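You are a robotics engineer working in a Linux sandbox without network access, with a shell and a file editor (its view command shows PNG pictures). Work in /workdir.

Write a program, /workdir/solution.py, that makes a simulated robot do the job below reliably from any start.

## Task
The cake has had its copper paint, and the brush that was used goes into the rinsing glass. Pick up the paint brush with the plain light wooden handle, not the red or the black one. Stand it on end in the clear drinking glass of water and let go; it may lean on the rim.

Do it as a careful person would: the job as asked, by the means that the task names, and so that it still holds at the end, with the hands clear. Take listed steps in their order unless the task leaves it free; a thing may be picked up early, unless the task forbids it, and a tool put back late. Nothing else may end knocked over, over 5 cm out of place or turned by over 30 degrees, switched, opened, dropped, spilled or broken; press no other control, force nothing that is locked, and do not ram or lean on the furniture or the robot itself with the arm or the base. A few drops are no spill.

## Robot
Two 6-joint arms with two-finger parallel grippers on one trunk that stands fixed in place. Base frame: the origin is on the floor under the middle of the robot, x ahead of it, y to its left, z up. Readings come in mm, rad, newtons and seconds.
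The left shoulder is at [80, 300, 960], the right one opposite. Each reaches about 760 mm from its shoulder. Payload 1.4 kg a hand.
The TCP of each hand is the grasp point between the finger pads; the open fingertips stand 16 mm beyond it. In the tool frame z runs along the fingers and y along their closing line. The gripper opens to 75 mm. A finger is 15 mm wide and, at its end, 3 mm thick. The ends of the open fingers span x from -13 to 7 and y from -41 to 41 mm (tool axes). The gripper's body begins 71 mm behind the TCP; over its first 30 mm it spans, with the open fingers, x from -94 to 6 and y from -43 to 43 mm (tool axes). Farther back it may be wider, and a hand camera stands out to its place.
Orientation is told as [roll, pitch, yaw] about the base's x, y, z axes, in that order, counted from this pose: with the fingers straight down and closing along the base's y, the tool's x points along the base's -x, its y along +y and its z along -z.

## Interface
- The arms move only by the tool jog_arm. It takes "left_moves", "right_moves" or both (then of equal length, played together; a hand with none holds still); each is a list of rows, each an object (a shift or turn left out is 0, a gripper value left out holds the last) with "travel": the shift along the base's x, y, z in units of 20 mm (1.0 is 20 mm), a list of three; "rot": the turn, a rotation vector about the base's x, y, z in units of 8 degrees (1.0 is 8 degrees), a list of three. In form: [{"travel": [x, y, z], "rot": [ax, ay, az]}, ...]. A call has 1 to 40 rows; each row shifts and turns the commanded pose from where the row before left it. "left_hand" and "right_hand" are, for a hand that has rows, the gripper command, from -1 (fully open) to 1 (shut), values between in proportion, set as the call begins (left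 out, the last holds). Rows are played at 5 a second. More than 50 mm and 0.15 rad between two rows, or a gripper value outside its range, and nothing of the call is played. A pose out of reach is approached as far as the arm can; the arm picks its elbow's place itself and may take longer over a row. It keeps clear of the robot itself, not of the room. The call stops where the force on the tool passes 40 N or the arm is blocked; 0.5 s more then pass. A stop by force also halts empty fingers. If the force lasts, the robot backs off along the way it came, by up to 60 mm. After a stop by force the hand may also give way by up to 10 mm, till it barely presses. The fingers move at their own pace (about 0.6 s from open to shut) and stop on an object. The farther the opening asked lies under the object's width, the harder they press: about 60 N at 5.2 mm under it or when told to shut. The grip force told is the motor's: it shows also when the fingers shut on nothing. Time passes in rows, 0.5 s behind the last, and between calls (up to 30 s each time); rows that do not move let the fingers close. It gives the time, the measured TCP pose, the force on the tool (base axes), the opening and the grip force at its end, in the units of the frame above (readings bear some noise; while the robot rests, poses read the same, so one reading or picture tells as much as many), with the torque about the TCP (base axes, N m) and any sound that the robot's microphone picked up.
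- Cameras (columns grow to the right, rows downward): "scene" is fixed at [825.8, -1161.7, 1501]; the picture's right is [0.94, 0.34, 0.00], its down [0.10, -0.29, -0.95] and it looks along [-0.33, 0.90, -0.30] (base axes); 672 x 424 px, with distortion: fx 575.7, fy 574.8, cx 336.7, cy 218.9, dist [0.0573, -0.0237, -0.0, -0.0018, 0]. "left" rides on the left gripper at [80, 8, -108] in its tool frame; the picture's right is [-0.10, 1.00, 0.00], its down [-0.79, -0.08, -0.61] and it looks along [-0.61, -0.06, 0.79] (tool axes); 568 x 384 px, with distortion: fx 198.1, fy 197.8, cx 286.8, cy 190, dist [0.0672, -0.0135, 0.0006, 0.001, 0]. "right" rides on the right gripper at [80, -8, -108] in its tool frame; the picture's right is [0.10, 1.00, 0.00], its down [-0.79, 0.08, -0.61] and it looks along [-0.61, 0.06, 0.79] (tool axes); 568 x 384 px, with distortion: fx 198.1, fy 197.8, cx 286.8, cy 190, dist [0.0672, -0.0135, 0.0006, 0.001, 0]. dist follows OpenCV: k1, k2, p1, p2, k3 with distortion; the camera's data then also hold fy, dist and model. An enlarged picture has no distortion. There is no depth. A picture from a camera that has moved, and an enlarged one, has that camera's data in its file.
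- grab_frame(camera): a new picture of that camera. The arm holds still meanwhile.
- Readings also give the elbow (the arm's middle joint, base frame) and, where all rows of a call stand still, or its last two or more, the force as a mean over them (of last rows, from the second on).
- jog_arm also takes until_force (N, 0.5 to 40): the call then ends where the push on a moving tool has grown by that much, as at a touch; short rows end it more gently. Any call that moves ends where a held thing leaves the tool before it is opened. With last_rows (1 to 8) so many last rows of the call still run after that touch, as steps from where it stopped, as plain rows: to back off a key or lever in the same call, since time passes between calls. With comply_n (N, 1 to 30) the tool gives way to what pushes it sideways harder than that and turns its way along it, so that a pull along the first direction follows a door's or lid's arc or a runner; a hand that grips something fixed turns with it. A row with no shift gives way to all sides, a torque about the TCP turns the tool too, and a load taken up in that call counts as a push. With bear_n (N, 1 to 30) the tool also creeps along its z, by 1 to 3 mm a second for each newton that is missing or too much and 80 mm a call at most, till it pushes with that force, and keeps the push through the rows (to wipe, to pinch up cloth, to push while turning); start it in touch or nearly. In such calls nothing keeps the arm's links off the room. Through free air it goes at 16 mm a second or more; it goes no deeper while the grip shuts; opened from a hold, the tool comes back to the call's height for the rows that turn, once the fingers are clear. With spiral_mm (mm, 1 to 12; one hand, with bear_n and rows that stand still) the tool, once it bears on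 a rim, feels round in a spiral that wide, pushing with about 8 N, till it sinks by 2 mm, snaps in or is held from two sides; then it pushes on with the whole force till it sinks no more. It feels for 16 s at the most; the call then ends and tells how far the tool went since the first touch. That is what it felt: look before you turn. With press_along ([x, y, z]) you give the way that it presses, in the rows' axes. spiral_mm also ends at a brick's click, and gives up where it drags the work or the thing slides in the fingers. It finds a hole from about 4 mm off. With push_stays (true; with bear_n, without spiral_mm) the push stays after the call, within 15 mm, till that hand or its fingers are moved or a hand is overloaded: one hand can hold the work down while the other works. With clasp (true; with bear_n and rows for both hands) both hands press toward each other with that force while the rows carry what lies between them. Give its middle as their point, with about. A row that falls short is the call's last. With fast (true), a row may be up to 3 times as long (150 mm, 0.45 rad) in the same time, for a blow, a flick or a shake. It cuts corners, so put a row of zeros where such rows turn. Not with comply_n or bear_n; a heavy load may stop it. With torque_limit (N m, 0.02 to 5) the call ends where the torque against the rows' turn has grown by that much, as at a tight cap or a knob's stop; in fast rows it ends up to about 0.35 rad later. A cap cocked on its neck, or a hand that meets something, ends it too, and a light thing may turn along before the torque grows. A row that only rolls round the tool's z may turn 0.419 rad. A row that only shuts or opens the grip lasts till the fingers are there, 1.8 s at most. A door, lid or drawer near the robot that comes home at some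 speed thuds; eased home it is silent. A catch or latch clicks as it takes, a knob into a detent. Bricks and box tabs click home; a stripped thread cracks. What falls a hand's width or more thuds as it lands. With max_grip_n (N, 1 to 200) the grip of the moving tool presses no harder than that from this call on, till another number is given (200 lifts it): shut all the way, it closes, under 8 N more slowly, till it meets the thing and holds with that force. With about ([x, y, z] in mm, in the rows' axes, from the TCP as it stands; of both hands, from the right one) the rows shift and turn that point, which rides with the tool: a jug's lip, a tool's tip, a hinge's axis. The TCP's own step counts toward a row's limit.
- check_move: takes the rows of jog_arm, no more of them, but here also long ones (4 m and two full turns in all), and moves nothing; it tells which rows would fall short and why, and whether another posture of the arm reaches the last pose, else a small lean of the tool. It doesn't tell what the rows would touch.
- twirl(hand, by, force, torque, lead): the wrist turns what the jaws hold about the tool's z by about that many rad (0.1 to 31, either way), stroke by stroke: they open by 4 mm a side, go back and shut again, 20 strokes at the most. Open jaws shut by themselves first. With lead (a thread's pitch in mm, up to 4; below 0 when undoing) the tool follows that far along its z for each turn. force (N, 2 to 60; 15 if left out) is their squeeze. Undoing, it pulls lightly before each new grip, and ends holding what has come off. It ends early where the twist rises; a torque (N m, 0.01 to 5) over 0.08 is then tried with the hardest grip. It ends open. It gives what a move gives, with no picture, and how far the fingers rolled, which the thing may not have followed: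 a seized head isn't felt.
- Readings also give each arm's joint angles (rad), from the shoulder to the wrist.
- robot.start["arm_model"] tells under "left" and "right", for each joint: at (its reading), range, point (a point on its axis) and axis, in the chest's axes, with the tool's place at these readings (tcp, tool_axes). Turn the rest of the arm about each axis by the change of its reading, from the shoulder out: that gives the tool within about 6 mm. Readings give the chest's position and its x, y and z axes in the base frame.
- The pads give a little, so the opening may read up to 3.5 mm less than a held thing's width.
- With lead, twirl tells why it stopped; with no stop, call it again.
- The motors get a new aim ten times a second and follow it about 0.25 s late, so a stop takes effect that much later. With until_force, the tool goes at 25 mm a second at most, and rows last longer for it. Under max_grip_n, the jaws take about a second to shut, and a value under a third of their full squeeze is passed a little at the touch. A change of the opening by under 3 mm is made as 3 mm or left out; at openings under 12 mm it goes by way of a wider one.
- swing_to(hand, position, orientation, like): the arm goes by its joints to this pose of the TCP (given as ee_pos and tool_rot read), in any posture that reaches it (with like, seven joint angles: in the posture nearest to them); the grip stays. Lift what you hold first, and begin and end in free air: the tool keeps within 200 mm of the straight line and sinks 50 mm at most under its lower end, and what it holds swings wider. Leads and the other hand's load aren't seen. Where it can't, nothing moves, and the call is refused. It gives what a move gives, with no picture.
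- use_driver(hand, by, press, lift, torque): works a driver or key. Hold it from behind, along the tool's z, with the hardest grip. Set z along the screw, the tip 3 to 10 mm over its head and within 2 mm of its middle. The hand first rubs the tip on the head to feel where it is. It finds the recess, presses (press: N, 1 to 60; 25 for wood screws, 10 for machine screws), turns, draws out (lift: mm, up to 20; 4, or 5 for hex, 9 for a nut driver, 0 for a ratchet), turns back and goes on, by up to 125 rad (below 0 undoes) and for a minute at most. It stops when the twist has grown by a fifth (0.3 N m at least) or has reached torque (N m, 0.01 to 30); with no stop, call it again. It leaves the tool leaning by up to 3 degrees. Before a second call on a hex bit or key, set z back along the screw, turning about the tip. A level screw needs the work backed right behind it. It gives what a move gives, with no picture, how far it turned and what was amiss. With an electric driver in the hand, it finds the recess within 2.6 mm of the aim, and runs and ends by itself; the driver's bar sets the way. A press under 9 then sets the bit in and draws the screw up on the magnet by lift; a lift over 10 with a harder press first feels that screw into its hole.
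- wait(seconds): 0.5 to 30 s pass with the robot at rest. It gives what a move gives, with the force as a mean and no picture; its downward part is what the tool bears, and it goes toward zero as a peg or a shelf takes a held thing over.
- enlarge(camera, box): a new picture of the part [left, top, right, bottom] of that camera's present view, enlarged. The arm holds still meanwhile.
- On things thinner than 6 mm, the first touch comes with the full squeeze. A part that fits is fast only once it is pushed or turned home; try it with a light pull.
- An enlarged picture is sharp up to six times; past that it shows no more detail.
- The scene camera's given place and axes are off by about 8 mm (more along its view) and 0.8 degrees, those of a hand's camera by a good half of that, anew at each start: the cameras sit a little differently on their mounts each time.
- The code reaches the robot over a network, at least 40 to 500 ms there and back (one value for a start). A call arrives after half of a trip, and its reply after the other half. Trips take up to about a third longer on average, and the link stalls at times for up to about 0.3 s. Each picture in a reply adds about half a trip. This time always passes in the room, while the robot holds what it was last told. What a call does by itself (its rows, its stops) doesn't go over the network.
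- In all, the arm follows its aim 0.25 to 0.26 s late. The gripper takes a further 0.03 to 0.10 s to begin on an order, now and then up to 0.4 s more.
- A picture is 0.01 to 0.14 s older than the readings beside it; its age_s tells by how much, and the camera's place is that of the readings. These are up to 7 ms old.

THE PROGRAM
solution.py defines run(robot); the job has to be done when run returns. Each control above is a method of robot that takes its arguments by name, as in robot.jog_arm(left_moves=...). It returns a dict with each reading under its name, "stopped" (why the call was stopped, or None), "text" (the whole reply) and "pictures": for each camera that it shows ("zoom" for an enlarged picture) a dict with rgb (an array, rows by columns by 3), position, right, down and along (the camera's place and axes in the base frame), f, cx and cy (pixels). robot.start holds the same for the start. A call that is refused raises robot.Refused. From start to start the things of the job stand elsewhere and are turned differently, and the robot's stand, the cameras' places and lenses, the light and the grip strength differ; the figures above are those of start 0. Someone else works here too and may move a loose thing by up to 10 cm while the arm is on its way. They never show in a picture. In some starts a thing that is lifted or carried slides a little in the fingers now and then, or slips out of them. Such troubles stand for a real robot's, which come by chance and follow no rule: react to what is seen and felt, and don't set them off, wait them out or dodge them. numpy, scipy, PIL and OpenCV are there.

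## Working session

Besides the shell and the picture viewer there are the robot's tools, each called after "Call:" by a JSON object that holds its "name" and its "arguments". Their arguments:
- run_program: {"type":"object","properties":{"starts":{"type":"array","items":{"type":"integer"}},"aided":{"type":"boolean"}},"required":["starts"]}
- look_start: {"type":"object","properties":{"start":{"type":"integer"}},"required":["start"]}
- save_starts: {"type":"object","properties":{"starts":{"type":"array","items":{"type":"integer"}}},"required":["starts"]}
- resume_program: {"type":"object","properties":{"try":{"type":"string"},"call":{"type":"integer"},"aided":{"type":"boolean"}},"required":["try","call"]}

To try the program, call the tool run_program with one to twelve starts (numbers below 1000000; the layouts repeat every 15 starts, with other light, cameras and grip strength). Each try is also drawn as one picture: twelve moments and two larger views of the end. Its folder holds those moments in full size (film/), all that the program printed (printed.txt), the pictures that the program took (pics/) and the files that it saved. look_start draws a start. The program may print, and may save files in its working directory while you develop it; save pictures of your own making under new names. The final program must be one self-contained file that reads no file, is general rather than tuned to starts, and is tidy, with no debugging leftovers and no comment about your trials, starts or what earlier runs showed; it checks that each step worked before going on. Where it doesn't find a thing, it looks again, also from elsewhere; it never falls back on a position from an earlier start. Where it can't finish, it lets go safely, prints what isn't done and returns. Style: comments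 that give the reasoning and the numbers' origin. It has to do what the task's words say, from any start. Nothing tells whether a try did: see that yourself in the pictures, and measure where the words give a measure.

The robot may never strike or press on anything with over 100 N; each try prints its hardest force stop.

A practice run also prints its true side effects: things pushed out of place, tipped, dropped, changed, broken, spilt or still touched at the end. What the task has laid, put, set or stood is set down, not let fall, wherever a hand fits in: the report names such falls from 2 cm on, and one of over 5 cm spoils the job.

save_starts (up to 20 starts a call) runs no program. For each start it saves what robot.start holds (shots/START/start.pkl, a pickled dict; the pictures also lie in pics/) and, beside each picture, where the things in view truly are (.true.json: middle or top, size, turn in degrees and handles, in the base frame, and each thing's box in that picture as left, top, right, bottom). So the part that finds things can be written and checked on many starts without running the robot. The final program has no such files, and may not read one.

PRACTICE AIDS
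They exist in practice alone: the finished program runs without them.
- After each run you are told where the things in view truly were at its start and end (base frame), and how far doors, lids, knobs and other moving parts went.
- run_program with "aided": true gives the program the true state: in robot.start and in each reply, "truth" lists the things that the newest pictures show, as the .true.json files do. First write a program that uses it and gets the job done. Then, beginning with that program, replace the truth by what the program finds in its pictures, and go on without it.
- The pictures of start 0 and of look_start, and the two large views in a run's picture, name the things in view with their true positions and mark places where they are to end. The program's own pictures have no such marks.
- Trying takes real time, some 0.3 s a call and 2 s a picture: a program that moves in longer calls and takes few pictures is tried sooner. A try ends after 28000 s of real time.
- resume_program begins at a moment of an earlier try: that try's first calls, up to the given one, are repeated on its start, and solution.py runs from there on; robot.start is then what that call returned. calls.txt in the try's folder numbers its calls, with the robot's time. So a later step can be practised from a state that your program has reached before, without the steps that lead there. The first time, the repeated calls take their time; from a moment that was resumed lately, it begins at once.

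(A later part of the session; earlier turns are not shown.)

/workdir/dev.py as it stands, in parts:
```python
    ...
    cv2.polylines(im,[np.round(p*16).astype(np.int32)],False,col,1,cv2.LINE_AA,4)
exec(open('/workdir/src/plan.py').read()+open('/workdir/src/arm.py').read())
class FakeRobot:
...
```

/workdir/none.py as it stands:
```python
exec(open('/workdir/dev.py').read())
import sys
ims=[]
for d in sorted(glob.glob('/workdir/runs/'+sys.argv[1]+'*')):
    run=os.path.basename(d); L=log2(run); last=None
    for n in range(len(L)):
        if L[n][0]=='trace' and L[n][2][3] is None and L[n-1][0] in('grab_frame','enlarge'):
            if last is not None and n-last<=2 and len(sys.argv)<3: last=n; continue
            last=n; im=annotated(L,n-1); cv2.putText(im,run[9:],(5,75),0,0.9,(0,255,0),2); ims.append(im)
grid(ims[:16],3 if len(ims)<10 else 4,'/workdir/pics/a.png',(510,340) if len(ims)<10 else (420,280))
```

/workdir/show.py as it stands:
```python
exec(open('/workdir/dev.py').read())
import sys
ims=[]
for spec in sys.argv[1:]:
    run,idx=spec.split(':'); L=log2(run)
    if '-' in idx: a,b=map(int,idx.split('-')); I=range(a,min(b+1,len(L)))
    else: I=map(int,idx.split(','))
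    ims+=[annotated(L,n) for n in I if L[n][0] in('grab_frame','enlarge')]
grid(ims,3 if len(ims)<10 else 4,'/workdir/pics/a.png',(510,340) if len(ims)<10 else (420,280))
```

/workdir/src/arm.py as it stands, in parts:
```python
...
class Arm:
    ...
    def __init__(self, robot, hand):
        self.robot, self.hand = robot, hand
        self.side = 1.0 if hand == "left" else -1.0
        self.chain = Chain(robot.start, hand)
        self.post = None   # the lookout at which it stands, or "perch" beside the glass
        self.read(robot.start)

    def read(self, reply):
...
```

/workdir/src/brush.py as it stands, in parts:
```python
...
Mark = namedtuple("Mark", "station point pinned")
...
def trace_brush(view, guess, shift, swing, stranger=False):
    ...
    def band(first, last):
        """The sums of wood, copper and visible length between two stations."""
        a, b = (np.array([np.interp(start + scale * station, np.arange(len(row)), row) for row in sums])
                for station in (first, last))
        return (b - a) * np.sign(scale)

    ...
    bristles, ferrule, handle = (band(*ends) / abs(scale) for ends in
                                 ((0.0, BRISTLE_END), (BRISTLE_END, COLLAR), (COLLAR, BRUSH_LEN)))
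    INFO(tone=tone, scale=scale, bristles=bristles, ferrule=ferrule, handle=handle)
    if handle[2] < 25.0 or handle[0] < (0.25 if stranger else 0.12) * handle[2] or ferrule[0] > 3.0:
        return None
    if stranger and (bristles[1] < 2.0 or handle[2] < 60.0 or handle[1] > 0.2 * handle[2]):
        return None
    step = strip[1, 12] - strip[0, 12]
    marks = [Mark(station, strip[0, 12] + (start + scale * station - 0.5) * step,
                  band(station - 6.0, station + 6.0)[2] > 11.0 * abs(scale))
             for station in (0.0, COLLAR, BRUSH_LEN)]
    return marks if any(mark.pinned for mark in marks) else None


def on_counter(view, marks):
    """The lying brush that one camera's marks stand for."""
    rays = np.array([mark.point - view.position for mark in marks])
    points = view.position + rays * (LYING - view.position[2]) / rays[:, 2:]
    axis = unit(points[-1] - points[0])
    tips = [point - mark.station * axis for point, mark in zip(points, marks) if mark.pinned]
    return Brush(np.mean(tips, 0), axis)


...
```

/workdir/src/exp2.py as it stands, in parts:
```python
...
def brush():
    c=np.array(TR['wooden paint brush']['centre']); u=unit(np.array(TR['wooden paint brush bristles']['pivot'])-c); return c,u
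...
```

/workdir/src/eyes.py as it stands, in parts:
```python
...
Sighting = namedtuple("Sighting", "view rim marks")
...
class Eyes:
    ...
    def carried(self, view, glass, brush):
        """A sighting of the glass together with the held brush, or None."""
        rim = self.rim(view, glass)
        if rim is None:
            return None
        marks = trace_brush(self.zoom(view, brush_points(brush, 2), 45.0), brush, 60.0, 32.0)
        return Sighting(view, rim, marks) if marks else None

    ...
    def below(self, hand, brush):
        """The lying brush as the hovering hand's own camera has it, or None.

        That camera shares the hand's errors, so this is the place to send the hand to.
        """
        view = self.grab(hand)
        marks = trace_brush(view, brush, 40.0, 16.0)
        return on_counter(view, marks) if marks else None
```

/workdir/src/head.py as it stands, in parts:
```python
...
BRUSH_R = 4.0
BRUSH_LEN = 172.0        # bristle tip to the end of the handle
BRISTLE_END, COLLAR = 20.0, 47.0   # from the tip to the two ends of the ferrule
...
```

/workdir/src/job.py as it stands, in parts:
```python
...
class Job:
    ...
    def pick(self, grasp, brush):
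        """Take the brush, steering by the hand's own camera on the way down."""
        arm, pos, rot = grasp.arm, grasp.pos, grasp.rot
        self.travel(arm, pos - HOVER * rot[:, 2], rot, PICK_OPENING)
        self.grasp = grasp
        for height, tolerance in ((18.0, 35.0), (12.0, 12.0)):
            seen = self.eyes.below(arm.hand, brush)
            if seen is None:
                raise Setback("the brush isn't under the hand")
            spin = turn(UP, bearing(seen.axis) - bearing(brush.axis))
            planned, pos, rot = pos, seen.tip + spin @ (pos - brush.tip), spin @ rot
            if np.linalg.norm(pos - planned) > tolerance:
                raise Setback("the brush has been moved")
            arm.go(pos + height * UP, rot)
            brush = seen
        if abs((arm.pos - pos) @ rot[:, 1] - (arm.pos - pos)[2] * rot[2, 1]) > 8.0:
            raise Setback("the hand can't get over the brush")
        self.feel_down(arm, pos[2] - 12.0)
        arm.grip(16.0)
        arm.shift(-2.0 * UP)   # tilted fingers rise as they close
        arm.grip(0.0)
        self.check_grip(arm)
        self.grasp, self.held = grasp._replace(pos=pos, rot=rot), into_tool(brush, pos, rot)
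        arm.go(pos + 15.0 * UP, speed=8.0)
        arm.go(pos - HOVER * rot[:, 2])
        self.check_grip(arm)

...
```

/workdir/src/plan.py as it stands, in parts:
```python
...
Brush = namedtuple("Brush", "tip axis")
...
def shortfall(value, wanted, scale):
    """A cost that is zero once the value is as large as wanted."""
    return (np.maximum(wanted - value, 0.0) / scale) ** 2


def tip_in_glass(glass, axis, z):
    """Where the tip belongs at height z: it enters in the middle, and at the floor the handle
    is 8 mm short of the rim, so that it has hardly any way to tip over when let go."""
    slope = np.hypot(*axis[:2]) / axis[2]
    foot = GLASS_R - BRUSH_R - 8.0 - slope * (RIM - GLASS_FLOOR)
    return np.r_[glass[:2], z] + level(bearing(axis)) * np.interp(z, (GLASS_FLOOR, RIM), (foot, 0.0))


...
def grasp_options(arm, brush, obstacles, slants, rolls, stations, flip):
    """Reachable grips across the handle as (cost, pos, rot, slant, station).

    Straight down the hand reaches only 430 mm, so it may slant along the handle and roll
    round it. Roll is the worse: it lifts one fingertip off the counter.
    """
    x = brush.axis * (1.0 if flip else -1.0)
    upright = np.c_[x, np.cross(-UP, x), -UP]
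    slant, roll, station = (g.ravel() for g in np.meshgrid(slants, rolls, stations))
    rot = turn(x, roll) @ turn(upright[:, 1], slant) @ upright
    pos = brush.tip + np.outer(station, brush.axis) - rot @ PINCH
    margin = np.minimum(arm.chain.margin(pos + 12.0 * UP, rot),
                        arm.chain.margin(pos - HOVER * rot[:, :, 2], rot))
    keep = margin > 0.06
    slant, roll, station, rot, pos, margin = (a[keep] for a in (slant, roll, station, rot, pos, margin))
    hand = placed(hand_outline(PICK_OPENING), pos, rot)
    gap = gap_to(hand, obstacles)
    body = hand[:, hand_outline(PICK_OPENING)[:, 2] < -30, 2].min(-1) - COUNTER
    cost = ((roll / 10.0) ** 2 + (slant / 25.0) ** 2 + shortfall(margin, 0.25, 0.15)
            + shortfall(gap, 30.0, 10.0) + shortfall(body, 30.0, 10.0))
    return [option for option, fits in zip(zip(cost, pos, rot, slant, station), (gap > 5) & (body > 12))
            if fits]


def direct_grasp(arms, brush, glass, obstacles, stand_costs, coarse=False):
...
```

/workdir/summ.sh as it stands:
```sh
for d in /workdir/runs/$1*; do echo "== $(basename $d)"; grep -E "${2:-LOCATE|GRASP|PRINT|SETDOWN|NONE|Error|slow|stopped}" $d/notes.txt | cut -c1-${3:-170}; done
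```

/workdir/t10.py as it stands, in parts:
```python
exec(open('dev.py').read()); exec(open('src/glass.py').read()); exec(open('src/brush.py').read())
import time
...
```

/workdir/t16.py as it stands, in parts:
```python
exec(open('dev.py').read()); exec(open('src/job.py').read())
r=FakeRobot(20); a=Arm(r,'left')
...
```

Call:
{"name": "run_program", "arguments": {"starts": [45,46,47,48,49,50,51,52,53,54,55,56], "aided": true}}

```text
start 45: the program ran to its end; ended at 66 s after 62 calls; force stops 0; side effects: none; picture: runs/013_start45/film.png
truly, at the start (base frame, mm): wooden paint brush middle [406.0, -35.0, 918.0], turned -146.0 degrees; rinsing glass middle [620.0, -50.0, 960.0], turned -90.0 degrees; top tool cabinet drawer middle [552.0, 335.0, 779.0], slid to 0.0 (shut 0.0, open 475.0); wooden paint brush bristles middle [335.0, -83.0, 918.0], turned to 0.3 degrees (shut 0.0, open 55.0); wide black brush middle [674.0, 189.0, 919.0], turned -86.0 degrees; pink icing comb middle [630.0, -400.0, 915.0], turned -90.0 degrees; fine red brush middle [716.0, 198.0, 917.0], turned -93.0 degrees; wide black brush bristles middle [680.0, 99.0, 920.0], turned to 0.4 degrees (shut 0.0, open 55.0)
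truly, at the end (base frame, mm): wooden paint brush middle [644.0, -35.0, 1002.0], turned -153.0 degrees; rinsing glass middle [620.0, -50.0, 960.0], turned -90.0 degrees; pink icing comb middle [630.0, -400.0, 915.0], turned -90.0 degrees; wide black brush middle [674.0, 189.0, 919.0], turned -86.0 degrees; top tool cabinet drawer middle [552.0, 335.0, 779.0], slid to 0.0 (shut 0.0, open 475.0); fine red brush middle [716.0, 198.0, 917.0], turned -93.0 degrees
truly, parts that move: top tool cabinet drawer slides from 0 (shut) to 475 (open) mm: 0 at the start, 0 to 0 on the way, 0 at the end; wooden paint brush bristles turns from 0 (shut) to 55 (open) degrees: 0.3 at the start, -9 to 0.4 on the way, 0.2 at the end; wide black brush bristles turns from 0 (shut) to 55 (open) degrees: 0.4 at the start, 0.4 to 0.4 on the way, 0.4 at the end; turntable platter turns from 0 (shut) to 360 (open) degrees: 0 at the start, 0 to 0 on the way, 0 at the end
The wooden brush stands in the glass.

start 46: the program ran to its end; ended at 82 s after 79 calls; force stops 0; side effects: none; picture: runs/013_start46/film.png
truly, at the start (base frame, mm): wooden paint brush middle [508.0, -132.0, 918.0], turned 114.0 degrees; rinsing glass middle [610.0, -134.0, 960.0], turned -90.0 degrees; wooden paint brush bristles middle [473.0, -54.0, 918.0], turned to 0.3 degrees (shut 0.0, open 55.0); top tool cabinet drawer middle [602.0, 335.0, 779.0], slid to 0.0 (shut 0.0, open 475.0); pink icing comb middle [680.0, -400.0, 915.0], turned -90.0 degrees; second tool cabinet drawer middle [602.0, 335.0, 635.0], slid to 0.0 (shut 0.0, open 475.0); left base cupboard door middle [404.0, -192.0, 510.0], turned to 0.0 degrees (shut 0.0, open 108.0); wide black brush middle [664.0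, 105.0, 919.0], turned -86.0 degrees; small paint bowl middle [728.0, -204.0, 937.0], turned -90.0 degrees; fine red brush middle [706.0, 114.0, 917.0], turned -93.0 degrees
truly, at the end (base frame, mm): wooden paint brush middle [638.0, -127.0, 1002.0], turned -165.0 degrees; rinsing glass middle [610.0, -134.0, 960.0], turned -90.0 degrees; pink icing comb middle [680.0, -400.0, 915.0], turned -90.0 degrees; wide black brush middle [664.0, 105.0, 919.0], turned -86.0 degrees; top tool cabinet drawer middle [602.0, 335.0, 779.0], slid to 0.0 (shut 0.0, open 475.0); small paint bowl middle [728.0, -204.0, 937.0], turned -90.0 degrees
truly, parts that move: wooden paint brush bristles turns from 0 (shut) to 55 (open) degrees: 0.3 at the start, -6 to 0.4 on the way, -0 at the end; top tool cabinet drawer slides from 0 (shut) to 475 (open) mm: 0 at the start, 0 to 0 on the way, 0 at the end; second tool cabinet drawer slides from 0 (shut) to 475 (open) mm: 0 at the start, 0 to 0 on the way, 0 at the end; left base cupboard door turns from 0 (shut) to 108 (open) degrees: 0 at the start, 0 to 0 on the way, 0 at the end; wide black brush bristles turns from 0 (shut) to 55 (open) degrees: 0.4 at the start, 0.4 to 0.4 on the way, 0.4 at the end; turntable platter turns from 0 (shut) to 360 (open) degrees: 0 at the start, 0 to 0 on the way, 0 at the end; fine red brush bristles turns from 0 (shut) to 55 (open) degrees: 0.3 at the start, 0.3 to 0.3 on the way, 0.3 at the end
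Starting over: the brush has been moved
The wooden brush stands in the glass.

start 47: the program ran to its end; ended at 79 s after 64 calls; force stops 0; side effects: none; picture: runs/013_start47/film.png
truly, at the start (base frame, mm): wooden paint brush middle [396.0, -237.0, 918.0], turned 105.0 degrees; rinsing glass middle [560.0, -170.0, 960.0], turned -90.0 degrees; top tool cabinet drawer middle [552.0, 335.0, 779.0], slid to 0.0 (shut 0.0, open 475.0); wooden paint brush bristles middle [373.0, -155.0, 918.0], turned to 0.3 degrees (shut 0.0, open 55.0); wide black brush middle [614.0, 69.0, 919.0], turned -86.0 degrees; pink icing comb middle [630.0, -400.0, 915.0], turned -90.0 degrees; fine red brush middle [656.0, 78.0, 917.0], turned -93.0 degrees
truly, at the end (base frame, mm): wooden paint brush middle [588.0, -164.0, 1002.0], turned -169.0 degrees; rinsing glass middle [560.0, -170.0, 960.0], turned -90.0 degrees; pink icing comb middle [630.0, -400.0, 915.0], turned -90.0 degrees; small paint bowl middle [678.0, -240.0, 937.0], turned -90.0 degrees; top tool cabinet drawer middle [552.0, 335.0, 779.0], slid to 0.0 (shut 0.0, open 475.0); wide black brush middle [614.0, 69.0, 919.0], turned -86.0 degrees; fine red brush middle [656.0, 78.0, 917.0], turned -93.0 degrees
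truly, parts that move: top tool cabinet drawer slides from 0 (shut) to 475 (open) mm: 0 at the start, 0 to 0 on the way, 0 at the end; wooden paint brush bristles turns from 0 (shut) to 55 (open) degrees: 0.3 at the start, -1.7 to 0.4 on the way, 0.2 at the end; wide black brush bristles turns from 0 (shut) to 55 (open) degrees: 0.4 at the start, 0.4 to 0.4 on the way, 0.4 at the end; left base cupboard door turns from 0 (shut) to 108 (open) degrees: 0 at the start, 0 to 0 on the way, 0 at the end; turntable platter turns from 0 (shut) to 360 (open) degrees: 0 at the start, 0 to 0 on the way, 0 at the end; fine red brush bristles turns from 0 (shut) to 55 (open) degrees: 0.3 at the start, 0.3 to 0.3 on the way, 0.3 at the end
The wooden brush stands in the glass.

start 48: the program ran to its end; ended at 75 s after 65 calls; force stops 0; side effects: none; picture: runs/013_start48/film.png
truly, at the start (base frame, mm): wooden paint brush middle [428.0, -11.0, 918.0], turned -124.0 degrees; rinsing glass middle [610.0, -110.0, 960.0], turned -90.0 degrees; wooden paint brush bristles middle [380.0, -82.0, 918.0], turned to 0.3 degrees (shut 0.0, open 55.0); top tool cabinet drawer middle [602.0, 335.0, 779.0], slid to 0.0 (shut 0.0, open 475.0); second tool cabinet drawer middle [602.0, 335.0, 635.0], slid to 0.0 (shut 0.0, open 475.0); pink icing comb middle [680.0, -400.0, 915.0], turned -90.0 degrees; left base cupboard door middle [404.0, -192.0, 510.0], turned to 0.0 degrees (shut 0.0, open 108.0); wide black brush middle [664.0, 129.0, 919.0], turned -86.0 degrees; fine red brush middle [706.0, 138.0, 917.0], turned -93.0 degrees; small paint bowl middle [728.0, -180.0, 937.0], turned -90.0 degrees; wide black brush bristles middle [670.0, 39.0, 920.0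], turned to 0.4 degrees (shut 0.0, open 55.0)
truly, at the end (base frame, mm): wooden paint brush middle [638.0, -103.0, 1002.0], turned -164.0 degrees; rinsing glass middle [610.0, -110.0, 960.0], turned -90.0 degrees; wide black brush middle [664.0, 129.0, 919.0], turned -86.0 degrees; pink icing comb middle [680.0, -400.0, 915.0], turned -90.0 degrees; top tool cabinet drawer middle [602.0, 335.0, 779.0], slid to 0.0 (shut 0.0, open 475.0); fine red brush middle [706.0, 138.0, 917.0], turned -93.0 degrees
truly, parts that move: wooden paint brush bristles turns from 0 (shut) to 55 (open) degrees: 0.3 at the start, -3.2 to 0.4 on the way, 0 at the end; top tool cabinet drawer slides from 0 (shut) to 475 (open) mm: 0 at the start, 0 to 0 on the way, 0 at the end; second tool cabinet drawer slides from 0 (shut) to 475 (open) mm: 0 at the start, 0 to 0 on the way, 0 at the end; left base cupboard door turns from 0 (shut) to 108 (open) degrees: 0 at the start, 0 to 0 on the way, 0 at the end; wide black brush bristles turns from 0 (shut) to 55 (open) degrees: 0.4 at the start, 0.4 to 0.4 on the way, 0.4 at the end; fine red brush bristles turns from 0 (shut) to 55 (open) degrees: 0.3 at the start, 0.3 to 0.3 on the way, 0.3 at the end; turntable platter turns from 0 (shut) to 360 (open) degrees: 0 at the start, 0 to 0 on the way, 0 at the end
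The wooden brush stands in the glass.

start 49: the program ran to its end; ended at 102 s after 67 calls; force stops 0; side effects: none; picture: runs/013_start49/film.png
truly, at the start (base frame, mm): wooden paint brush middle [439.0, -31.0, 918.0], turned -134.0 degrees; rinsing glass middle [560.0, -190.0, 960.0], turned -90.0 degrees; top tool cabinet drawer middle [552.0, 285.0, 779.0], slid to 0.0 (shut 0.0, open 475.0); pink icing comb middle [630.0, -450.0, 915.0], turned -90.0 degrees; wooden paint brush bristles middle [380.0, -93.0, 918.0], turned to 0.3 degrees (shut 0.0, open 55.0); wide black brush middle [614.0, 49.0, 919.0], turned -86.0 degrees; fine red brush middle [656.0, 58.0, 917.0], turned -93.0 degrees
truly, at the end (base frame, mm): wooden paint brush middle [586.0, -208.0, 1005.0], turned 134.0 degrees; rinsing glass middle [561.0, -191.0, 960.0], turned -88.0 degrees; small paint bowl middle [678.0, -260.0, 937.0], turned -90.0 degrees; pink icing comb middle [630.0, -450.0, 915.0], turned -90.0 degrees; top tool cabinet drawer middle [552.0, 285.0, 779.0], slid to 0.0 (shut 0.0, open 475.0); wide black brush middle [614.0, 49.0, 919.0], turned -86.0 degrees; wide black brush bristles middle [620.0, -41.0, 920.0], turned to 0.4 degrees (shut 0.0, open 55.0); fine red brush middle [656.0, 58.0, 917.0], turned -93.0 degrees
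truly, parts that move: top tool cabinet drawer slides from 0 (shut) to 475 (open) mm: 0 at the start, 0 to 0 on the way, 0 at the end; wooden paint brush bristles turns from 0 (shut) to 55 (open) degrees: 0.3 at the start, -0.5 to 0.4 on the way, 0.2 at the end; wide black brush bristles turns from 0 (shut) to 55 (open) degrees: 0.4 at the start, 0.4 to 0.4 on the way, 0.4 at the end; fine red brush bristles turns from 0 (shut) to 55 (open) degrees: 0.3 at the start, 0.3 to 0.3 on the way, 0.3 at the end; second tool cabinet drawer slides from 0 (shut) to 475 (open) mm: 0 at the start, 0 to 0 on the way, 0 at the end; turntable platter turns from 0 (shut) to 360 (open) degrees: 0 at the start, 0 to 0 on the way, 0 at the end
The wooden brush stands in the glass.

start 50: the program ran to its end; ended at 87 s after 63 calls; force stops 0; side effects: none; picture: runs/013_start50/film.png
truly, at the start (base frame, mm): wooden paint brush middle [395.0, -45.0, 918.0], turned -152.0 degrees; rinsing glass middle [560.0, -89.0, 960.0], turned -90.0 degrees; top tool cabinet drawer middle [552.0, 335.0, 779.0], slid to 0.0 (shut 0.0, open 475.0); wide black brush middle [614.0, 150.0, 919.0], turned -86.0 degrees; fine red brush middle [656.0, 159.0, 917.0], turned -93.0 degrees; wooden paint brush bristles middle [319.0, -86.0, 918.0], turned to 0.3 degrees (shut 0.0, open 55.0); wide black brush bristles middle [620.0, 60.0, 920.0], turned to 0.4 degrees (shut 0.0, open 55.0); pink icing comb middle [630.0, -400.0, 915.0], turned -90.0 degrees
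truly, at the end (base frame, mm): wooden paint brush middle [587.0, -79.0, 1002.0], turned -156.0 degrees; rinsing glass middle [560.0, -89.0, 960.0], turned -90.0 degrees; pink icing comb middle [630.0, -400.0, 915.0], turned -90.0 degrees; wide black brush middle [614.0, 150.0, 919.0], turned -86.0 degrees; fine red brush middle [656.0, 159.0, 917.0], turned -93.0 degrees; small paint bowl middle [678.0, -160.0, 937.0], turned -90.0 degrees; top tool cabinet drawer middle [552.0, 335.0, 779.0], slid to 0.0 (shut 0.0, open 475.0); wide black brush bristles middle [620.0, 60.0, 920.0], turned to 0.4 degrees (shut 0.0, open 55.0)
truly, parts that move: top tool cabinet drawer slides from 0 (shut) to 475 (open) mm: 0 at the start, 0 to 0 on the way, 0 at the end; wooden paint brush bristles turns from 0 (shut) to 55 (open) degrees: 0.3 at the start, 0.1 to 0.4 on the way, 0.1 at the end; wide black brush bristles turns from 0 (shut) to 55 (open) degrees: 0.4 at the start, 0.4 to 0.4 on the way, 0.4 at the end; fine red brush bristles turns from 0 (shut) to 55 (open) degrees: 0.3 at the start, 0.3 to 0.3 on the way, 0.3 at the end; turntable platter turns from 0 (shut) to 360 (open) degrees: 0 at the start, 0 to 0 on the way, 0 at the end
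The wooden brush stands in the glass.

start 51: the program ran to its end; ended at 70 s after 61 calls; force stops 0; side effects: none; picture: runs/013_start51/film.png
truly, at the start (base frame, mm): wooden paint brush middle [395.0, -126.0, 918.0], turned 65.0 degrees; rinsing glass middle [560.0, -123.0, 960.0], turned -90.0 degrees; top tool cabinet drawer middle [552.0, 385.0, 779.0], slid to 0.0 (shut 0.0, open 475.0); wide black brush middle [614.0, 116.0, 919.0], turned -86.0 degrees; wooden paint brush bristles middle [432.0, -49.0, 918.0], turned to 0.3 degrees (shut 0.0, open 55.0); fine red brush middle [656.0, 125.0, 917.0], turned -93.0 degrees; pink icing comb middle [630.0, -350.0, 915.0], turned -90.0 degrees; wide black brush bristles middle [620.0, 26.0, 920.0], turned to 0.4 degrees (shut 0.0, open 55.0)
truly, at the end (base frame, mm): wooden paint brush middle [561.0, -152.0, 1002.0], turned 95.0 degrees; rinsing glass middle [560.0, -123.0, 960.0], turned -90.0 degrees; pink icing comb middle [630.0, -350.0, 915.0], turned -90.0 degrees; wide black brush middle [614.0, 116.0, 919.0], turned -86.0 degrees; small paint bowl middle [678.0, -194.0, 937.0], turned -90.0 degrees; fine red brush middle [656.0, 125.0, 917.0], turned -93.0 degrees; top tool cabinet drawer middle [552.0, 385.0, 779.0], slid to 0.0 (shut 0.0, open 475.0); wide black brush bristles middle [620.0, 26.0, 920.0], turned to 0.4 degrees (shut 0.0, open 55.0)
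truly, parts that move: top tool cabinet drawer slides from 0 (shut) to 475 (open) mm: 0 at the start, 0 to 0 on the way, 0 at the end; wooden paint brush bristles turns from 0 (shut) to 55 (open) degrees: 0.3 at the start, 0 to 0.4 on the way, 0 at the end; wide black brush bristles turns from 0 (shut) to 55 (open) degrees: 0.4 at the start, 0.4 to 0.4 on the way, 0.4 at the end; left base cupboard door turns from 0 (shut) to 108 (open) degrees: 0 at the start, 0 to 0 on the way, 0 at the end; fine red brush bristles turns from 0 (shut) to 55 (open) degrees: 0.3 at the start, 0.3 to 0.3 on the way, 0.3 at the end; turntable platter turns from 0 (shut) to 360 (open) degrees: 0 at the start, 0 to 0 on the way, 0 at the end
The wooden brush stands in the glass.

start 52: the program ran to its end; ended at 163 s after 140 calls; force stops 0; side effects: none; picture: runs/013_start52/film.png
truly, at the start (base frame, mm): wooden paint brush middle [431.0, 20.0, 918.0], turned -32.0 degrees; rinsing glass middle [610.0, 81.0, 960.0], turned -90.0 degrees; top tool cabinet drawer middle [602.0, 335.0, 779.0], slid to 0.0 (shut 0.0, open 475.0); wooden paint brush bristles middle [503.0, -26.0, 918.0], turned to 0.3 degrees (shut 0.0, open 55.0); pink icing comb middle [680.0, -400.0, 915.0], turned -90.0 degrees; second tool cabinet drawer middle [602.0, 335.0, 635.0], slid to 0.0 (shut 0.0, open 475.0); left base cupboard door middle [404.0, -192.0, 510.0], turned to 0.0 degrees (shut 0.0, open 108.0)
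truly, at the end (base frame, mm): wooden paint brush middle [598.0, 51.0, 1007.0], turned 89.0 degrees; rinsing glass middle [610.0, 81.0, 960.0], turned -90.0 degrees; wide black brush middle [664.0, 320.0, 919.0], turned -86.0 degrees; wide black brush bristles middle [670.0, 230.0, 920.0], turned to 0.4 degrees (shut 0.0, open 55.0); pink icing comb middle [680.0, -400.0, 915.0], turned -90.0 degrees; fine red brush middle [706.0, 329.0, 917.0], turned -93.0 degrees; top tool cabinet drawer middle [602.0, 335.0, 779.0], slid to 0.0 (shut 0.0, open 475.0)
truly, parts that move: top tool cabinet drawer slides from 0 (shut) to 475 (open) mm: 0 at the start, 0 to 0 on the way, 0 at the end; wooden paint brush bristles turns from 0 (shut) to 55 (open) degrees: 0.3 at the start, -0.4 to 0.4 on the way, -0.4 at the end; second tool cabinet drawer slides from 0 (shut) to 475 (open) mm: 0 at the start, 0 to 0 on the way, 0 at the end; left base cupboard door turns from 0 (shut) to 108 (open) degrees: 0 at the start, 0 to 0 on the way, 0 at the end; wide black brush bristles turns from 0 (shut) to 55 (open) degrees: 0.4 at the start, 0.4 to 0.4 on the way, 0.4 at the end; fine red brush bristles turns from 0 (shut) to 55 (open) degrees: 0.3 at the start, 0.3 to 0.3 on the way, 0.3 at the end; turntable platter turns from 0 (shut) to 360 (open) degrees: 0 at the start, 0 to 0 on the way, 0 at the end
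Starting over: the brush isn't under the hand
Starting over: the brush isn't under the hand
Starting over: the brush isn't under the hand
Starting over: the brush isn't under the hand
The wooden brush stands in the glass.

start 53: the program ran to its end; ended at 85 s after 63 calls; force stops 0; side effects: none; picture: runs/013_start53/film.png
truly, at the start (base frame, mm): wooden paint brush middle [427.0, 147.0, 918.0], turned -104.0 degrees; rinsing glass middle [560.0, 33.0, 960.0], turned -90.0 degrees; wooden paint brush bristles middle [407.0, 63.0, 918.0], turned to 0.3 degrees (shut 0.0, open 55.0); wide black brush middle [614.0, 272.0, 919.0], turned -86.0 degrees; wide black brush bristles middle [620.0, 182.0, 920.0], turned to 0.4 degrees (shut 0.0, open 55.0); top tool cabinet drawer middle [552.0, 385.0, 779.0], slid to 0.0 (shut 0.0, open 475.0); fine red brush middle [656.0, 281.0, 917.0], turned -93.0 degrees; pink icing comb middle [630.0, -350.0, 915.0], turned -90.0 degrees
truly, at the end (base frame, mm): wooden paint brush middle [587.0, 24.0, 1002.0], turned 159.0 degrees; rinsing glass middle [560.0, 33.0, 960.0], turned -90.0 degrees; wide black brush middle [614.0, 272.0, 919.0], turned -86.0 degrees; pink icing comb middle [630.0, -350.0, 915.0], turned -90.0 degrees; wide black brush bristles middle [620.0, 182.0, 920.0], turned to 0.4 degrees (shut 0.0, open 55.0); fine red brush middle [656.0, 281.0, 917.0], turned -93.0 degrees; fine red brush bristles middle [652.0, 199.0, 917.0], turned to 0.3 degrees (shut 0.0, open 55.0); top tool cabinet drawer middle [552.0, 385.0, 779.0], slid to 0.0 (shut 0.0, open 475.0)
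truly, parts that move: wooden paint brush bristles turns from 0 (shut) to 55 (open) degrees: 0.3 at the start, 0.1 to 0.4 on the way, 0.2 at the end; wide black brush bristles turns from 0 (shut) to 55 (open) degrees: 0.4 at the start, 0.4 to 0.4 on the way, 0.4 at the end; top tool cabinet drawer slides from 0 (shut) to 475 (open) mm: 0 at the start, 0 to 0 on the way, 0 at the end; fine red brush bristles turns from 0 (shut) to 55 (open) degrees: 0.3 at the start, 0.3 to 0.3 on the way, 0.3 at the end; second tool cabinet drawer slides from 0 (shut) to 475 (open) mm: 0 at the start, 0 to 0 on the way, 0 at the end; turntable platter turns from 0 (shut) to 360 (open) degrees: 0 at the start, 0 to 0 on the way, 0 at the end
The wooden brush stands in the glass.

start 54: the program ran to its end; ended at 75 s after 61 calls; force stops 0; side effects: none; picture: runs/013_start54/film.png
truly, at the start (base frame, mm): wooden paint brush middle [416.0, -93.0, 918.0], turned -168.0 degrees; rinsing glass middle [560.0, -8.0, 960.0], turned -90.0 degrees; wide black brush middle [614.0, 231.0, 919.0], turned -86.0 degrees; top tool cabinet drawer middle [552.0, 285.0, 779.0], slid to 0.0 (shut 0.0, open 475.0); wide black brush bristles middle [620.0, 141.0, 920.0], turned to 0.4 degrees (shut 0.0, open 55.0); fine red brush middle [656.0, 240.0, 917.0], turned -93.0 degrees; wooden paint brush bristles middle [332.0, -111.0, 918.0], turned to 0.3 degrees (shut 0.0, open 55.0); pink icing comb middle [630.0, -450.0, 915.0], turned -90.0 degrees
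truly, at the end (base frame, mm): wooden paint brush middle [585.0, 6.0, 1002.0], turned -153.0 degrees; rinsing glass middle [560.0, -8.0, 960.0], turned -90.0 degrees; wide black brush middle [614.0, 231.0, 919.0], turned -86.0 degrees; wide black brush bristles middle [620.0, 141.0, 920.0], turned to 0.4 degrees (shut 0.0, open 55.0); fine red brush middle [656.0, 240.0, 917.0], turned -93.0 degrees; pink icing comb middle [630.0, -450.0, 915.0], turned -90.0 degrees; top tool cabinet drawer middle [552.0, 285.0, 779.0], slid to 0.0 (shut 0.0, open 475.0); small paint bowl middle [678.0, -78.0, 937.0], turned -90.0 degrees
truly, parts that move: top tool cabinet drawer slides from 0 (shut) to 475 (open) mm: 0 at the start, 0 to 0 on the way, 0 at the end; wide black brush bristles turns from 0 (shut) to 55 (open) degrees: 0.4 at the start, 0.4 to 0.4 on the way, 0.4 at the end; wooden paint brush bristles turns from 0 (shut) to 55 (open) degrees: 0.3 at the start, -3.6 to 0.4 on the way, 0.1 at the end; fine red brush bristles turns from 0 (shut) to 55 (open) degrees: 0.3 at the start, 0.3 to 0.3 on the way, 0.3 at the end; turntable platter turns from 0 (shut) to 360 (open) degrees: 0 at the start, 0 to 0 on the way, 0 at the end
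The wooden brush stands in the glass.

start 55: the program ran to its end; ended at 143 s after 100 calls; force stops 0; side effects: none; picture: runs/013_start55/film.png
truly, at the start (base frame, mm): wooden paint brush middle [433.0, 154.0, 918.0], turned 5.0 degrees; rinsing glass middle [610.0, 162.0, 960.0], turned -90.0 degrees; wooden paint brush bristles middle [518.0, 162.0, 918.0], turned to 0.3 degrees (shut 0.0, open 55.0); top tool cabinet drawer middle [602.0, 385.0, 779.0], slid to 0.0 (shut 0.0, open 475.0); wide black brush bristles middle [670.0, 311.0, 920.0], turned to 0.4 degrees (shut 0.0, open 55.0); wide black brush middle [664.0, 401.0, 919.0], turned -86.0 degrees; pink icing comb middle [680.0, -350.0, 915.0], turned -90.0 degrees; second tool cabinet drawer middle [602.0, 385.0, 635.0], slid to 0.0 (shut 0.0, open 475.0); fine red brush middle [706.0, 410.0, 917.0], turned -93.0 degrees; left base cupboard door middle [404.0, -142.0, 510.0], turned to 0.0 degrees (shut 0.0, open 108.0)
truly, at the end (base frame, mm): wooden paint brush middle [638.0, 156.0, 1002.0], turned 169.0 degrees; rinsing glass middle [610.0, 162.0, 960.0], turned -90.0 degrees; wide black brush bristles middle [670.0, 311.0, 920.0], turned to 0.4 degrees (shut 0.0, open 55.0); pink icing comb middle [680.0, -350.0, 915.0], turned -90.0 degrees; wide black brush middle [664.0, 401.0, 919.0], turned -86.0 degrees; fine red brush bristles middle [702.0, 328.0, 917.0], turned to 0.3 degrees (shut 0.0, open 55.0); fine red brush middle [706.0, 410.0, 917.0], turned -93.0 degrees
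truly, parts that move: wooden paint brush bristles turns from 0 (shut) to 55 (open) degrees: 0.3 at the start, -4.9 to 0.5 on the way, 0.2 at the end; top tool cabinet drawer slides from 0 (shut) to 475 (open) mm: 0 at the start, 0 to 0 on the way, 0 at the end; wide black brush bristles turns from 0 (shut) to 55 (open) degrees: 0.4 at the start, 0.4 to 0.4 on the way, 0.4 at the end; second tool cabinet drawer slides from 0 (shut) to 475 (open) mm: 0 at the start, 0 to 0 on the way, 0 at the end; left base cupboard door turns from 0 (shut) to 108 (open) degrees: 0 at the start, 0 to 0 on the way, 0 at the end; fine red brush bristles turns from 0 (shut) to 55 (open) degrees: 0.3 at the start, 0.3 to 0.3 on the way, 0.3 at the end; turntable platter turns from 0 (shut) to 360 (open) degrees: 0 at the start, 0 to 0 on the way, 0 at the end
The wooden brush stands in the glass.

start 56: the program ran to its end; ended at 104 s after 100 calls; force stops 0; side effects: none; picture: runs/013_start56/film.png
truly, at the start (base frame, mm): wooden paint brush middle [488.0, 211.0, 918.0], turned -24.0 degrees; rinsing glass middle [560.0, 30.0, 960.0], turned -90.0 degrees; wooden paint brush bristles middle [566.0, 177.0, 918.0], turned to 0.3 degrees (shut 0.0, open 55.0); wide black brush middle [614.0, 269.0, 919.0], turned -86.0 degrees; wide black brush bristles middle [620.0, 179.0, 920.0], turned to 0.4 degrees (shut 0.0, open 55.0); top tool cabinet drawer middle [552.0, 385.0, 779.0], slid to 0.0 (shut 0.0, open 475.0); fine red brush middle [656.0, 278.0, 917.0], turned -93.0 degrees; fine red brush bristles middle [652.0, 196.0, 917.0], turned to 0.3 degrees (shut 0.0, open 55.0); pink icing comb middle [630.0, -350.0, 915.0], turned -90.0 degrees
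truly, at the end (base frame, mm): wooden paint brush middle [549.0, 57.0, 1002.0], turned -71.0 degrees; rinsing glass middle [560.0, 30.0, 960.0], turned -90.0 degrees; wide black brush middle [614.0, 269.0, 919.0], turned -86.0 degrees; pink icing comb middle [630.0, -350.0, 915.0], turned -90.0 degrees; wide black brush bristles middle [620.0, 179.0, 920.0], turned to 0.4 degrees (shut 0.0, open 55.0); fine red brush middle [656.0, 278.0, 917.0], turned -93.0 degrees; fine red brush bristles middle [652.0, 196.0, 917.0], turned to 0.3 degrees (shut 0.0, open 55.0); top tool cabinet drawer middle [552.0, 385.0, 779.0], slid to 0.0 (shut 0.0, open 475.0)
truly, parts that move: wooden paint brush bristles turns from 0 (shut) to 55 (open) degrees: 0.3 at the start, -0.7 to 0.5 on the way, 0.1 at the end; wide black brush bristles turns from 0 (shut) to 55 (open) degrees: 0.4 at the start, 0.4 to 0.4 on the way, 0.4 at the end; top tool cabinet drawer slides from 0 (shut) to 475 (open) mm: 0 at the start, 0 to 0 on the way, 0 at the end; fine red brush bristles turns from 0 (shut) to 55 (open) degrees: 0.3 at the start, 0.3 to 0.3 on the way, 0.3 at the end; second tool cabinet drawer slides from 0 (shut) to 475 (open) mm: 0 at the start, 0 to 0 on the way, 0 at the end; turntable platter turns from 0 (shut) to 360 (open) degrees: 0 at the start, 0 to 0 on the way, 0 at the end
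The wooden brush stands in the glass.
```

```bash
cd /workdir && sh summ.sh 013 'RELEASE|GRASP|PRINT St|PRINT Not|PRINT Wh|SETDOWN|Error|slow|stopped' 130
```

```text
== 013_start45
GRASP right 0.5 True 138 [-97.   0.  26.] roll 0
RELEASE tip [-7. -0.  1.] lean 26 at rim 33
== 013_start46
GRASP right 2.5 True 138 [-98.   0.  17.] roll 10
PRINT Starting over: the brush has been moved
GRASP right 0.9 True 138 [-97.  -0.  26.] roll 5
RELEASE tip [-10.  -1.   1.] lean 25 at rim 28
== 013_start47
GRASP right 0.1 True 138 [-100.    0.    9.] roll 0
RELEASE tip [-10.  -1.   2.] lean 24 at rim 26
== 013_start48
GRASP right 0.8 True 138 [-94.   0.  34.] roll -0
RELEASE tip [-5. -5.  2.] lean 22 at rim 27
== 013_start49
GRASP right 0.8 True 138 [-94.   0.  34.] roll -0
RELEASE tip [4. 4. 8.] lean 23 at rim 33
== 013_start50
GRASP right 0.4 True 138 [-97.  -0.  26.] roll -0
RELEASE tip [-4. -2.  2.] lean 22 at rim 27
== 013_start51
GRASP left 3.6 True 138 [-94.   0.  34.] roll 15
RELEASE tip [-4.  6.  5.] lean 24 at rim 28
== 013_start52
GRASP right 1.2 True 138 [-98.   0. -17.] roll -5
PRINT Starting over: the brush isn't under the hand
GRASP right 1.2 True 138 [-98.  -0. -17.] roll -5
PRINT Starting over: the brush isn't under the hand
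GRASP right 1.3 True 138 [-98.  -0. -17.] roll -5
PRINT Starting over: the brush isn't under the hand
GRASP right 1.2 True 138 [-98.   0. -17.] roll -5
PRINT Starting over: the brush isn't under the hand
GRASP right 1.2 True 138 [-98.  -0. -17.] roll -5
RELEASE tip [-6. 11.  8.] lean 26 at rim 23
== 013_start53
GRASP left 0.3 True 138 [-100.    0.    9.] roll -5
RELEASE tip [-6.  2.  3.] lean 23 at rim 28
== 013_start54
GRASP right 0.9 True 138 [-94.  -0.  34.] roll 0
RELEASE tip [-1. -1.  0.] lean 23 at rim 32
== 013_start55
GRASP left 4.2 False 90 [ 98.  -0. -18.] roll -0
SETDOWN [442. 165. 928.]
GRASP left 0.3 True 138 [-100.   -0.    9.] roll -5
RELEASE tip [-6.  1.  1.] lean 22 at rim 27
== 013_start56
GRASP left 4.3 False 105 [ 98.  -0. -17.] roll 0
SETDOWN [466. 192. 928.]
GRASP left 0.4 True 138 [-100.    0.    0.] roll 5
RELEASE tip [5. 4. 2.] lean 15 at rim 26
```

```bash
cd /workdir && grep -B6 -A1 'PRINT St' runs/013_start52/notes.txt | cut -c1-190 | head -50; grep -A8 GRASP runs/013_start52/notes.txt | tail -9 | cut -c1-190; echo; tail -n 62 runs/013_start49/notes.txt | grep -v pic | cut -c1-170; python3 none.py 013_start52 all
```

```text
  pic19 grab_frame {'camera': 'right'}
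    TRACE right -PP {'tone': 0.19, 'scale': 1.07, 'bristles': array([0., 0., 0.]), 'ferrule': array([-4., -3., 10.]), 'handle': array([ 56., -37., 125.])}
    on_counter [511. -25. 918.] 147
      jog r 5 20.6 [394.  49. 948.] F [-1. -1. -1.] 31.5 
  pic21 grab_frame {'camera': 'right'}
    TRACE right NONE {'tone': 0.2, 'scale': 1.08, 'bristles': array([0., 0., 0.]), 'ferrule': array([-1., -1.,  4.]), 'handle': array([ 56., -37., 124.])}
PRINT Starting over: the brush isn't under the hand
      jog r 1 21.8 [394.  49. 948.] F [-3. -4. -0.] 31.5 
--
  pic41 grab_frame {'camera': 'right'}
    TRACE right -PP {'tone': 0.19, 'scale': 1.05, 'bristles': array([0., 0., 0.]), 'ferrule': array([-4., -4., 12.]), 'handle': array([ 57., -37., 125.])}
    on_counter [510. -25. 918.] 147
      jog r 5 41.8 [394.  46. 946.] F [ -6. -10.  -3.] 31.5 
  pic43 grab_frame {'camera': 'right'}
    TRACE right NONE {'tone': 0.2, 'scale': 1.08, 'bristles': array([0., 0., 0.]), 'ferrule': array([-1., -1.,  5.]), 'handle': array([ 56., -37., 124.])}
PRINT Starting over: the brush isn't under the hand
      jog r 1 43.0 [394.  47. 946.] F [-1. -4. -1.] 31.5 
--
  pic63 grab_frame {'camera': 'right'}
    TRACE right -PP {'tone': 0.19, 'scale': 1.07, 'bristles': array([0., 0., 0.]), 'ferrule': array([-2., -2.,  7.]), 'handle': array([ 55., -37., 125.])}
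    on_counter [510. -25. 918.] 147
      jog r 5 62.8 [395.  49. 949.] F [0. 0. 1.] 31.5 
  pic65 grab_frame {'camera': 'right'}
    TRACE right NONE {'tone': 0.2, 'scale': 1.07, 'bristles': array([0., 0., 0.]), 'ferrule': array([-1., -1.,  5.]), 'handle': array([ 58., -37., 124.])}
PRINT Starting over: the brush isn't under the hand
      jog r 1 64.0 [395.  49. 949.] F [-1. -2.  1.] 31.5 
--
  pic85 grab_frame {'camera': 'right'}
    TRACE right -PP {'tone': 0.19, 'scale': 1.07, 'bristles': array([0., 0., 0.]), 'ferrule': array([-3., -3., 10.]), 'handle': array([ 57., -37., 125.])}
    on_counter [510. -25. 918.] 147
      jog r 5 83.6 [395.  48. 946.] F [ -7. -10.  -4.] 31.5 
  pic87 grab_frame {'camera': 'right'}
    TRACE right NONE {'tone': 0.2, 'scale': 1.07, 'bristles': array([0., 0., 0.]), 'ferrule': array([-2., -1.,  5.]), 'handle': array([ 56., -37., 125.])}
PRINT Starting over: the brush isn't under the hand
      jog r 1 84.9 [395.  48. 947.] F [-4. -6. -1.] 31.5 
GRASP right 1.2 True 138 [-98.  -0. -17.] roll -5
      jog r 19 102.5 [384.  37. 976.] F [-1. -1. -1.] 31.5 
  pic107 grab_frame {'camera': 'right'}
    TRACE right -PP {'tone': 0.19, 'scale': 1.07, 'bristles': array([0., 0., 0.]), 'ferrule': array([-2., -2.,  7.]), 'handle': array([ 55., -37., 125.])}
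    on_counter [511. -25. 918.] 147
      jog r 5 104.6 [395.  48. 948.] F [-4. -5. -2.] 31.5 
  pic109 grab_frame {'camera': 'right'}
    TRACE right -P- {'tone': 0.2, 'scale': 1.08, 'bristles': array([0., 0., 0.]), 'ferrule': array([-2., -2.,  5.]), 'handle': array([ 55., -37., 124.])}
    on_counter [513. -30. 918.] 147

  PERCH (array([ 417.,   15., 1213.]), array([ 58., -59., -56.]))
      jog l 15 49.3 [ 418.   17. 1218.] F [ 4. -1.  5.] 14.4 
    GLASS left 45.0 0.81 [ 581. -216. 1031.]
    TRACE left -PP {'tone': 0.21, 'scale': 0.98, 'bristles': array([ 1., -1., 17.]), 'ferrule': array([-8., -8., 27.]), 'handle': array([ 51., -33., 112.])}
  LOCATE ['left', 'scene'] chi 4 [ 565. -195. 1006.] tip-glass [-86.  -3.  44.] [37.  7. 93.] ERR glass [ 5. -5.  0.] rel [-1. -1.  3.] 2deg
      jog r 1 53.1 [ 524. -187. 1191.] F [3. 2. 2.] 5.3 
      jog r 10 56.1 [ 602. -228. 1172.] F [-5. -0. -2.] 5.3 
    GLASS scene 45.0 0.94 [ 558. -202.  999.]
    TRACE scene P-- {'tone': 0.21, 'scale': 0.76, 'bristles': array([ 8., 10., 16.]), 'ferrule': array([0., 0., 0.]), 'handle': array([ 42., -32., 108.])}
    GLASS left 45.0 0.83 [ 581. -214. 1032.]
    TRACE left PPP {'tone': 0.22, 'scale': 1.01, 'bristles': array([ 9., -5., 20.]), 'ferrule': array([-9., -8., 27.]), 'handle': array([ 48., -32., 109.])}
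  LOCATE ['left', 'scene'] chi 7 [ 567. -192. 1006.] tip-glass [-2. -0. 28.] [ 32. -24.  91.] ERR glass [ 7. -2.  0.] rel [-1. -1.  3.] 3deg
      jog r 1 62.3 [ 602. -228. 1172.] F [-4.  1. -3.] 5.3 
      jog r 7 64.7 [ 604. -227. 1127.] F [-1.  0.  2.] 5.3 
    GLASS scene 45.0 0.83 [ 560. -201.  998.]
    TRACE scene -PP {'tone': 0.21, 'scale': 0.55, 'bristles': array([0., 0., 0.]), 'ferrule': array([-4., -4., 13.]), 'handle': array([ 50., -37., 125.])}
    GLASS left 45.0 0.82 [ 581. -213. 1033.]
    TRACE left PPP {'tone': 0.22, 'scale': 0.99, 'bristles': array([10.,  8., 20.]), 'ferrule': array([-8., -8., 27.]), 'handle': array([ 49., -33., 110.])}
  LOCATE ['left', 'scene'] chi 286 NONE 
  PERCH (array([ 348.,  -65., 1213.]), array([ 68., -47., -56.]))
      jog l 23 75.7 [ 348.  -65. 1214.] F [-0.  2. -0.] 14.4 
    GLASS left 45.0 0.73 [ 581. -222. 1035.]
    TRACE left PPP {'tone': 0.22, 'scale': 1.01, 'bristles': array([11., 13., 20.]), 'ferrule': array([-10.,  -8.,  27.]), 'handle': array([ 44., -31., 103.])}
  LOCATE ['left', 'left'] chi 6 [ 572. -205. 1006.] tip-glass [  3.   1. -16.] [ 27. -16.  95.] ERR glass [ 12. -15.   0.] rel [-0.  1.  7.] 6deg
      jog r 1 79.3 [ 604. -227. 1126.] F [-1. -0.  1.] 5.3 
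      jog r 11 82.6 [ 602. -226. 1074.] F [-2. -0.  4.] 5.3 
RELEASE tip [4. 4. 8.] lean 23 at rim 33
      jog r 4 85.2 [ 602. -226. 1069.] F [-0.  0.  2.] 32.3 
      jog r 3 86.7 [ 597. -227. 1061.] F [ 5.  2. -1.] 32.3 
      jog r 8 89.3 [ 527. -237. 1077.] F [ 4.  2. -1.] 32.3 
      jog r 15 93.3 [ 338. -291. 1130.] F [-1.  1. -4.] 14.2 
    GLASS scene 45.0 0.79 [ 560. -202.  998.]
    STANCE scene 1.00
    GLASS left 45.0 0.65 [ 574. -220. 1041.]
    STANCE left 1.00
      jog l 17 102.0 [ 342.  289. 1133.] F [ 2. -1.  2.] 14.4 
PRINT The wooden brush stands in the glass.
```

View /workdir/pics/a.png

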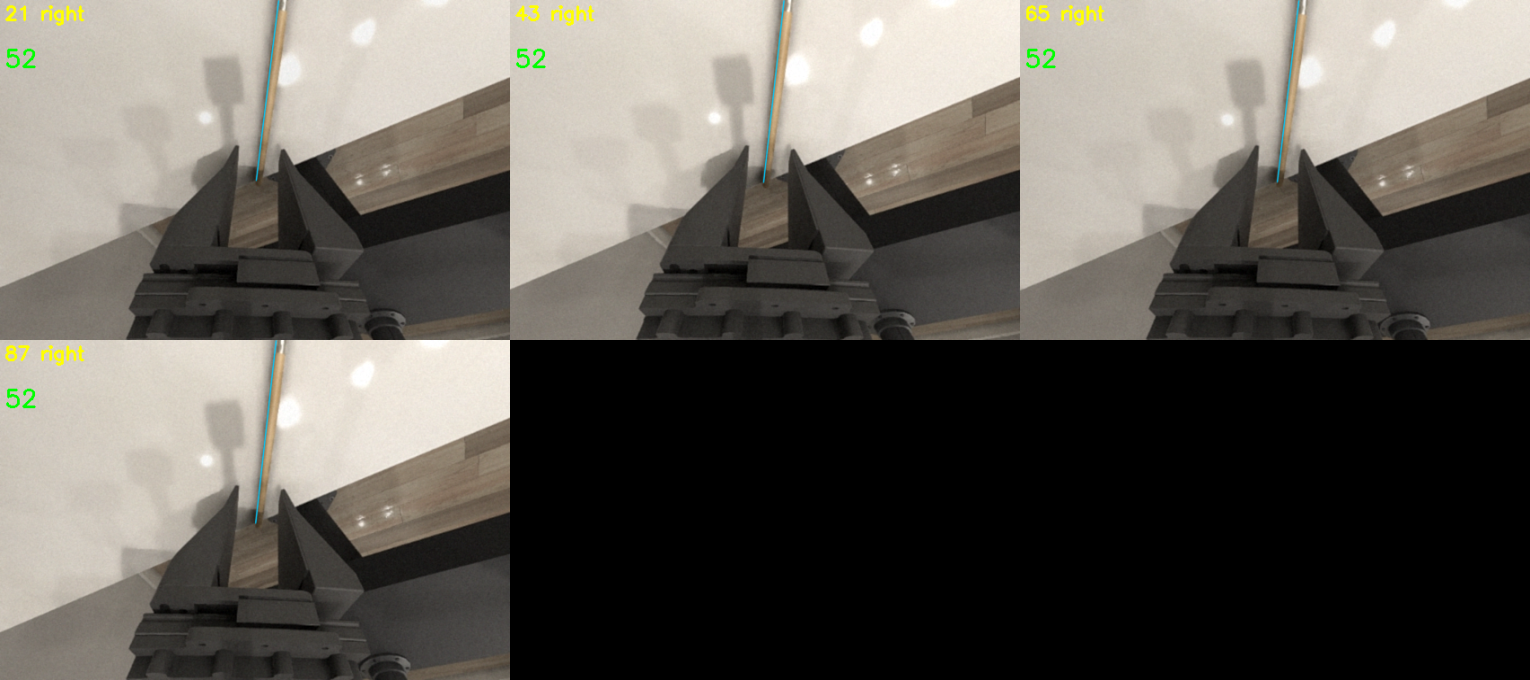

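```bash
cd /workdir && python3 - <<'EOF'
def sub(path, old, new):
    s=open(path).read(); assert s.count(old)==1,(path,old,s.count(old)); open(path,'w').write(s.replace(old,new))
sub('src/brush.py','''    marks = [Mark(station, strip[0, 12] + (start + scale * station - 0.5) * step,
                  band(station - 6.0, station + 6.0)[2] > 11.0 * abs(scale))
             for station in (0.0, COLLAR, BRUSH_LEN)]
    return marks if any(mark.pinned for mark in marks) else None
''','''    return [Mark(station, strip[0, 12] + (start + scale * station - 0.5) * step,
                 band(station - 6.0, station + 6.0)[2] > 11.0 * abs(scale))
            for station in (0.0, COLLAR, BRUSH_LEN)]
''')
sub('src/brush.py','''def on_counter(view, marks):
    """The lying brush that one camera's marks stand for."""
''','''def on_counter(view, marks, guess=None):
    """The lying brush that one camera's marks stand for; if none is pinned, it is abreast of the guess."""
''')
sub('src/brush.py','''    return Brush(np.mean(tips, 0), axis)
''','''    if tips:
        return Brush(np.mean(tips, 0), axis)
    return Brush(points[0] + axis * ((guess.tip - points[0]) @ axis if guess else 0.0), axis)
''')
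sub('src/eyes.py','return on_counter(view, marks) if marks else None','return on_counter(view, marks, brush) if marks else None')
sub('src/eyes.py','return Sighting(view, rim, marks) if marks else None','return Sighting(view, rim, marks) if marks and any(mark.pinned for mark in marks) else None')
sub('src/plan.py','GLASS_R - BRUSH_R - 8.0 - slope','GLASS_R - BRUSH_R - 12.0 - slope')
sub('src/plan.py','is 8 mm short of the rim, so that it has hardly any way','is 12 mm short of the rim, so that it has only a little way')
sub('src/plan.py','''            + shortfall(gap, 30.0, 10.0) + shortfall(body, 30.0, 10.0))
''','''            + shortfall(gap, 30.0, 10.0) + shortfall(body, 30.0, 10.0))
    for old in arm.tried:   # a grip that has to be repeated is varied, by some 10 mm or 10 degrees
        apart = np.linalg.norm(pos - old.pos, axis=-1) + 100.0 * np.linalg.norm((rot - old.rot)[..., 2], axis=-1)
        cost += 1.0 * np.exp(-(apart / 20.0) ** 2)
''')
sub('src/arm.py','''        self.read(robot.start)
''','''        self.tried = []    # the grips that it has set out for
        self.read(robot.start)
''')
sub('src/job.py','''        arm, pos, rot = grasp.arm, grasp.pos, grasp.rot
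''','''        arm, pos, rot = grasp.arm, grasp.pos, grasp.rot
        arm.tried.append(grasp)
''')
EOF
sh build.sh dev; python3 show.py 013_start49:38-70
```

```text
1245 ../solution.py
```

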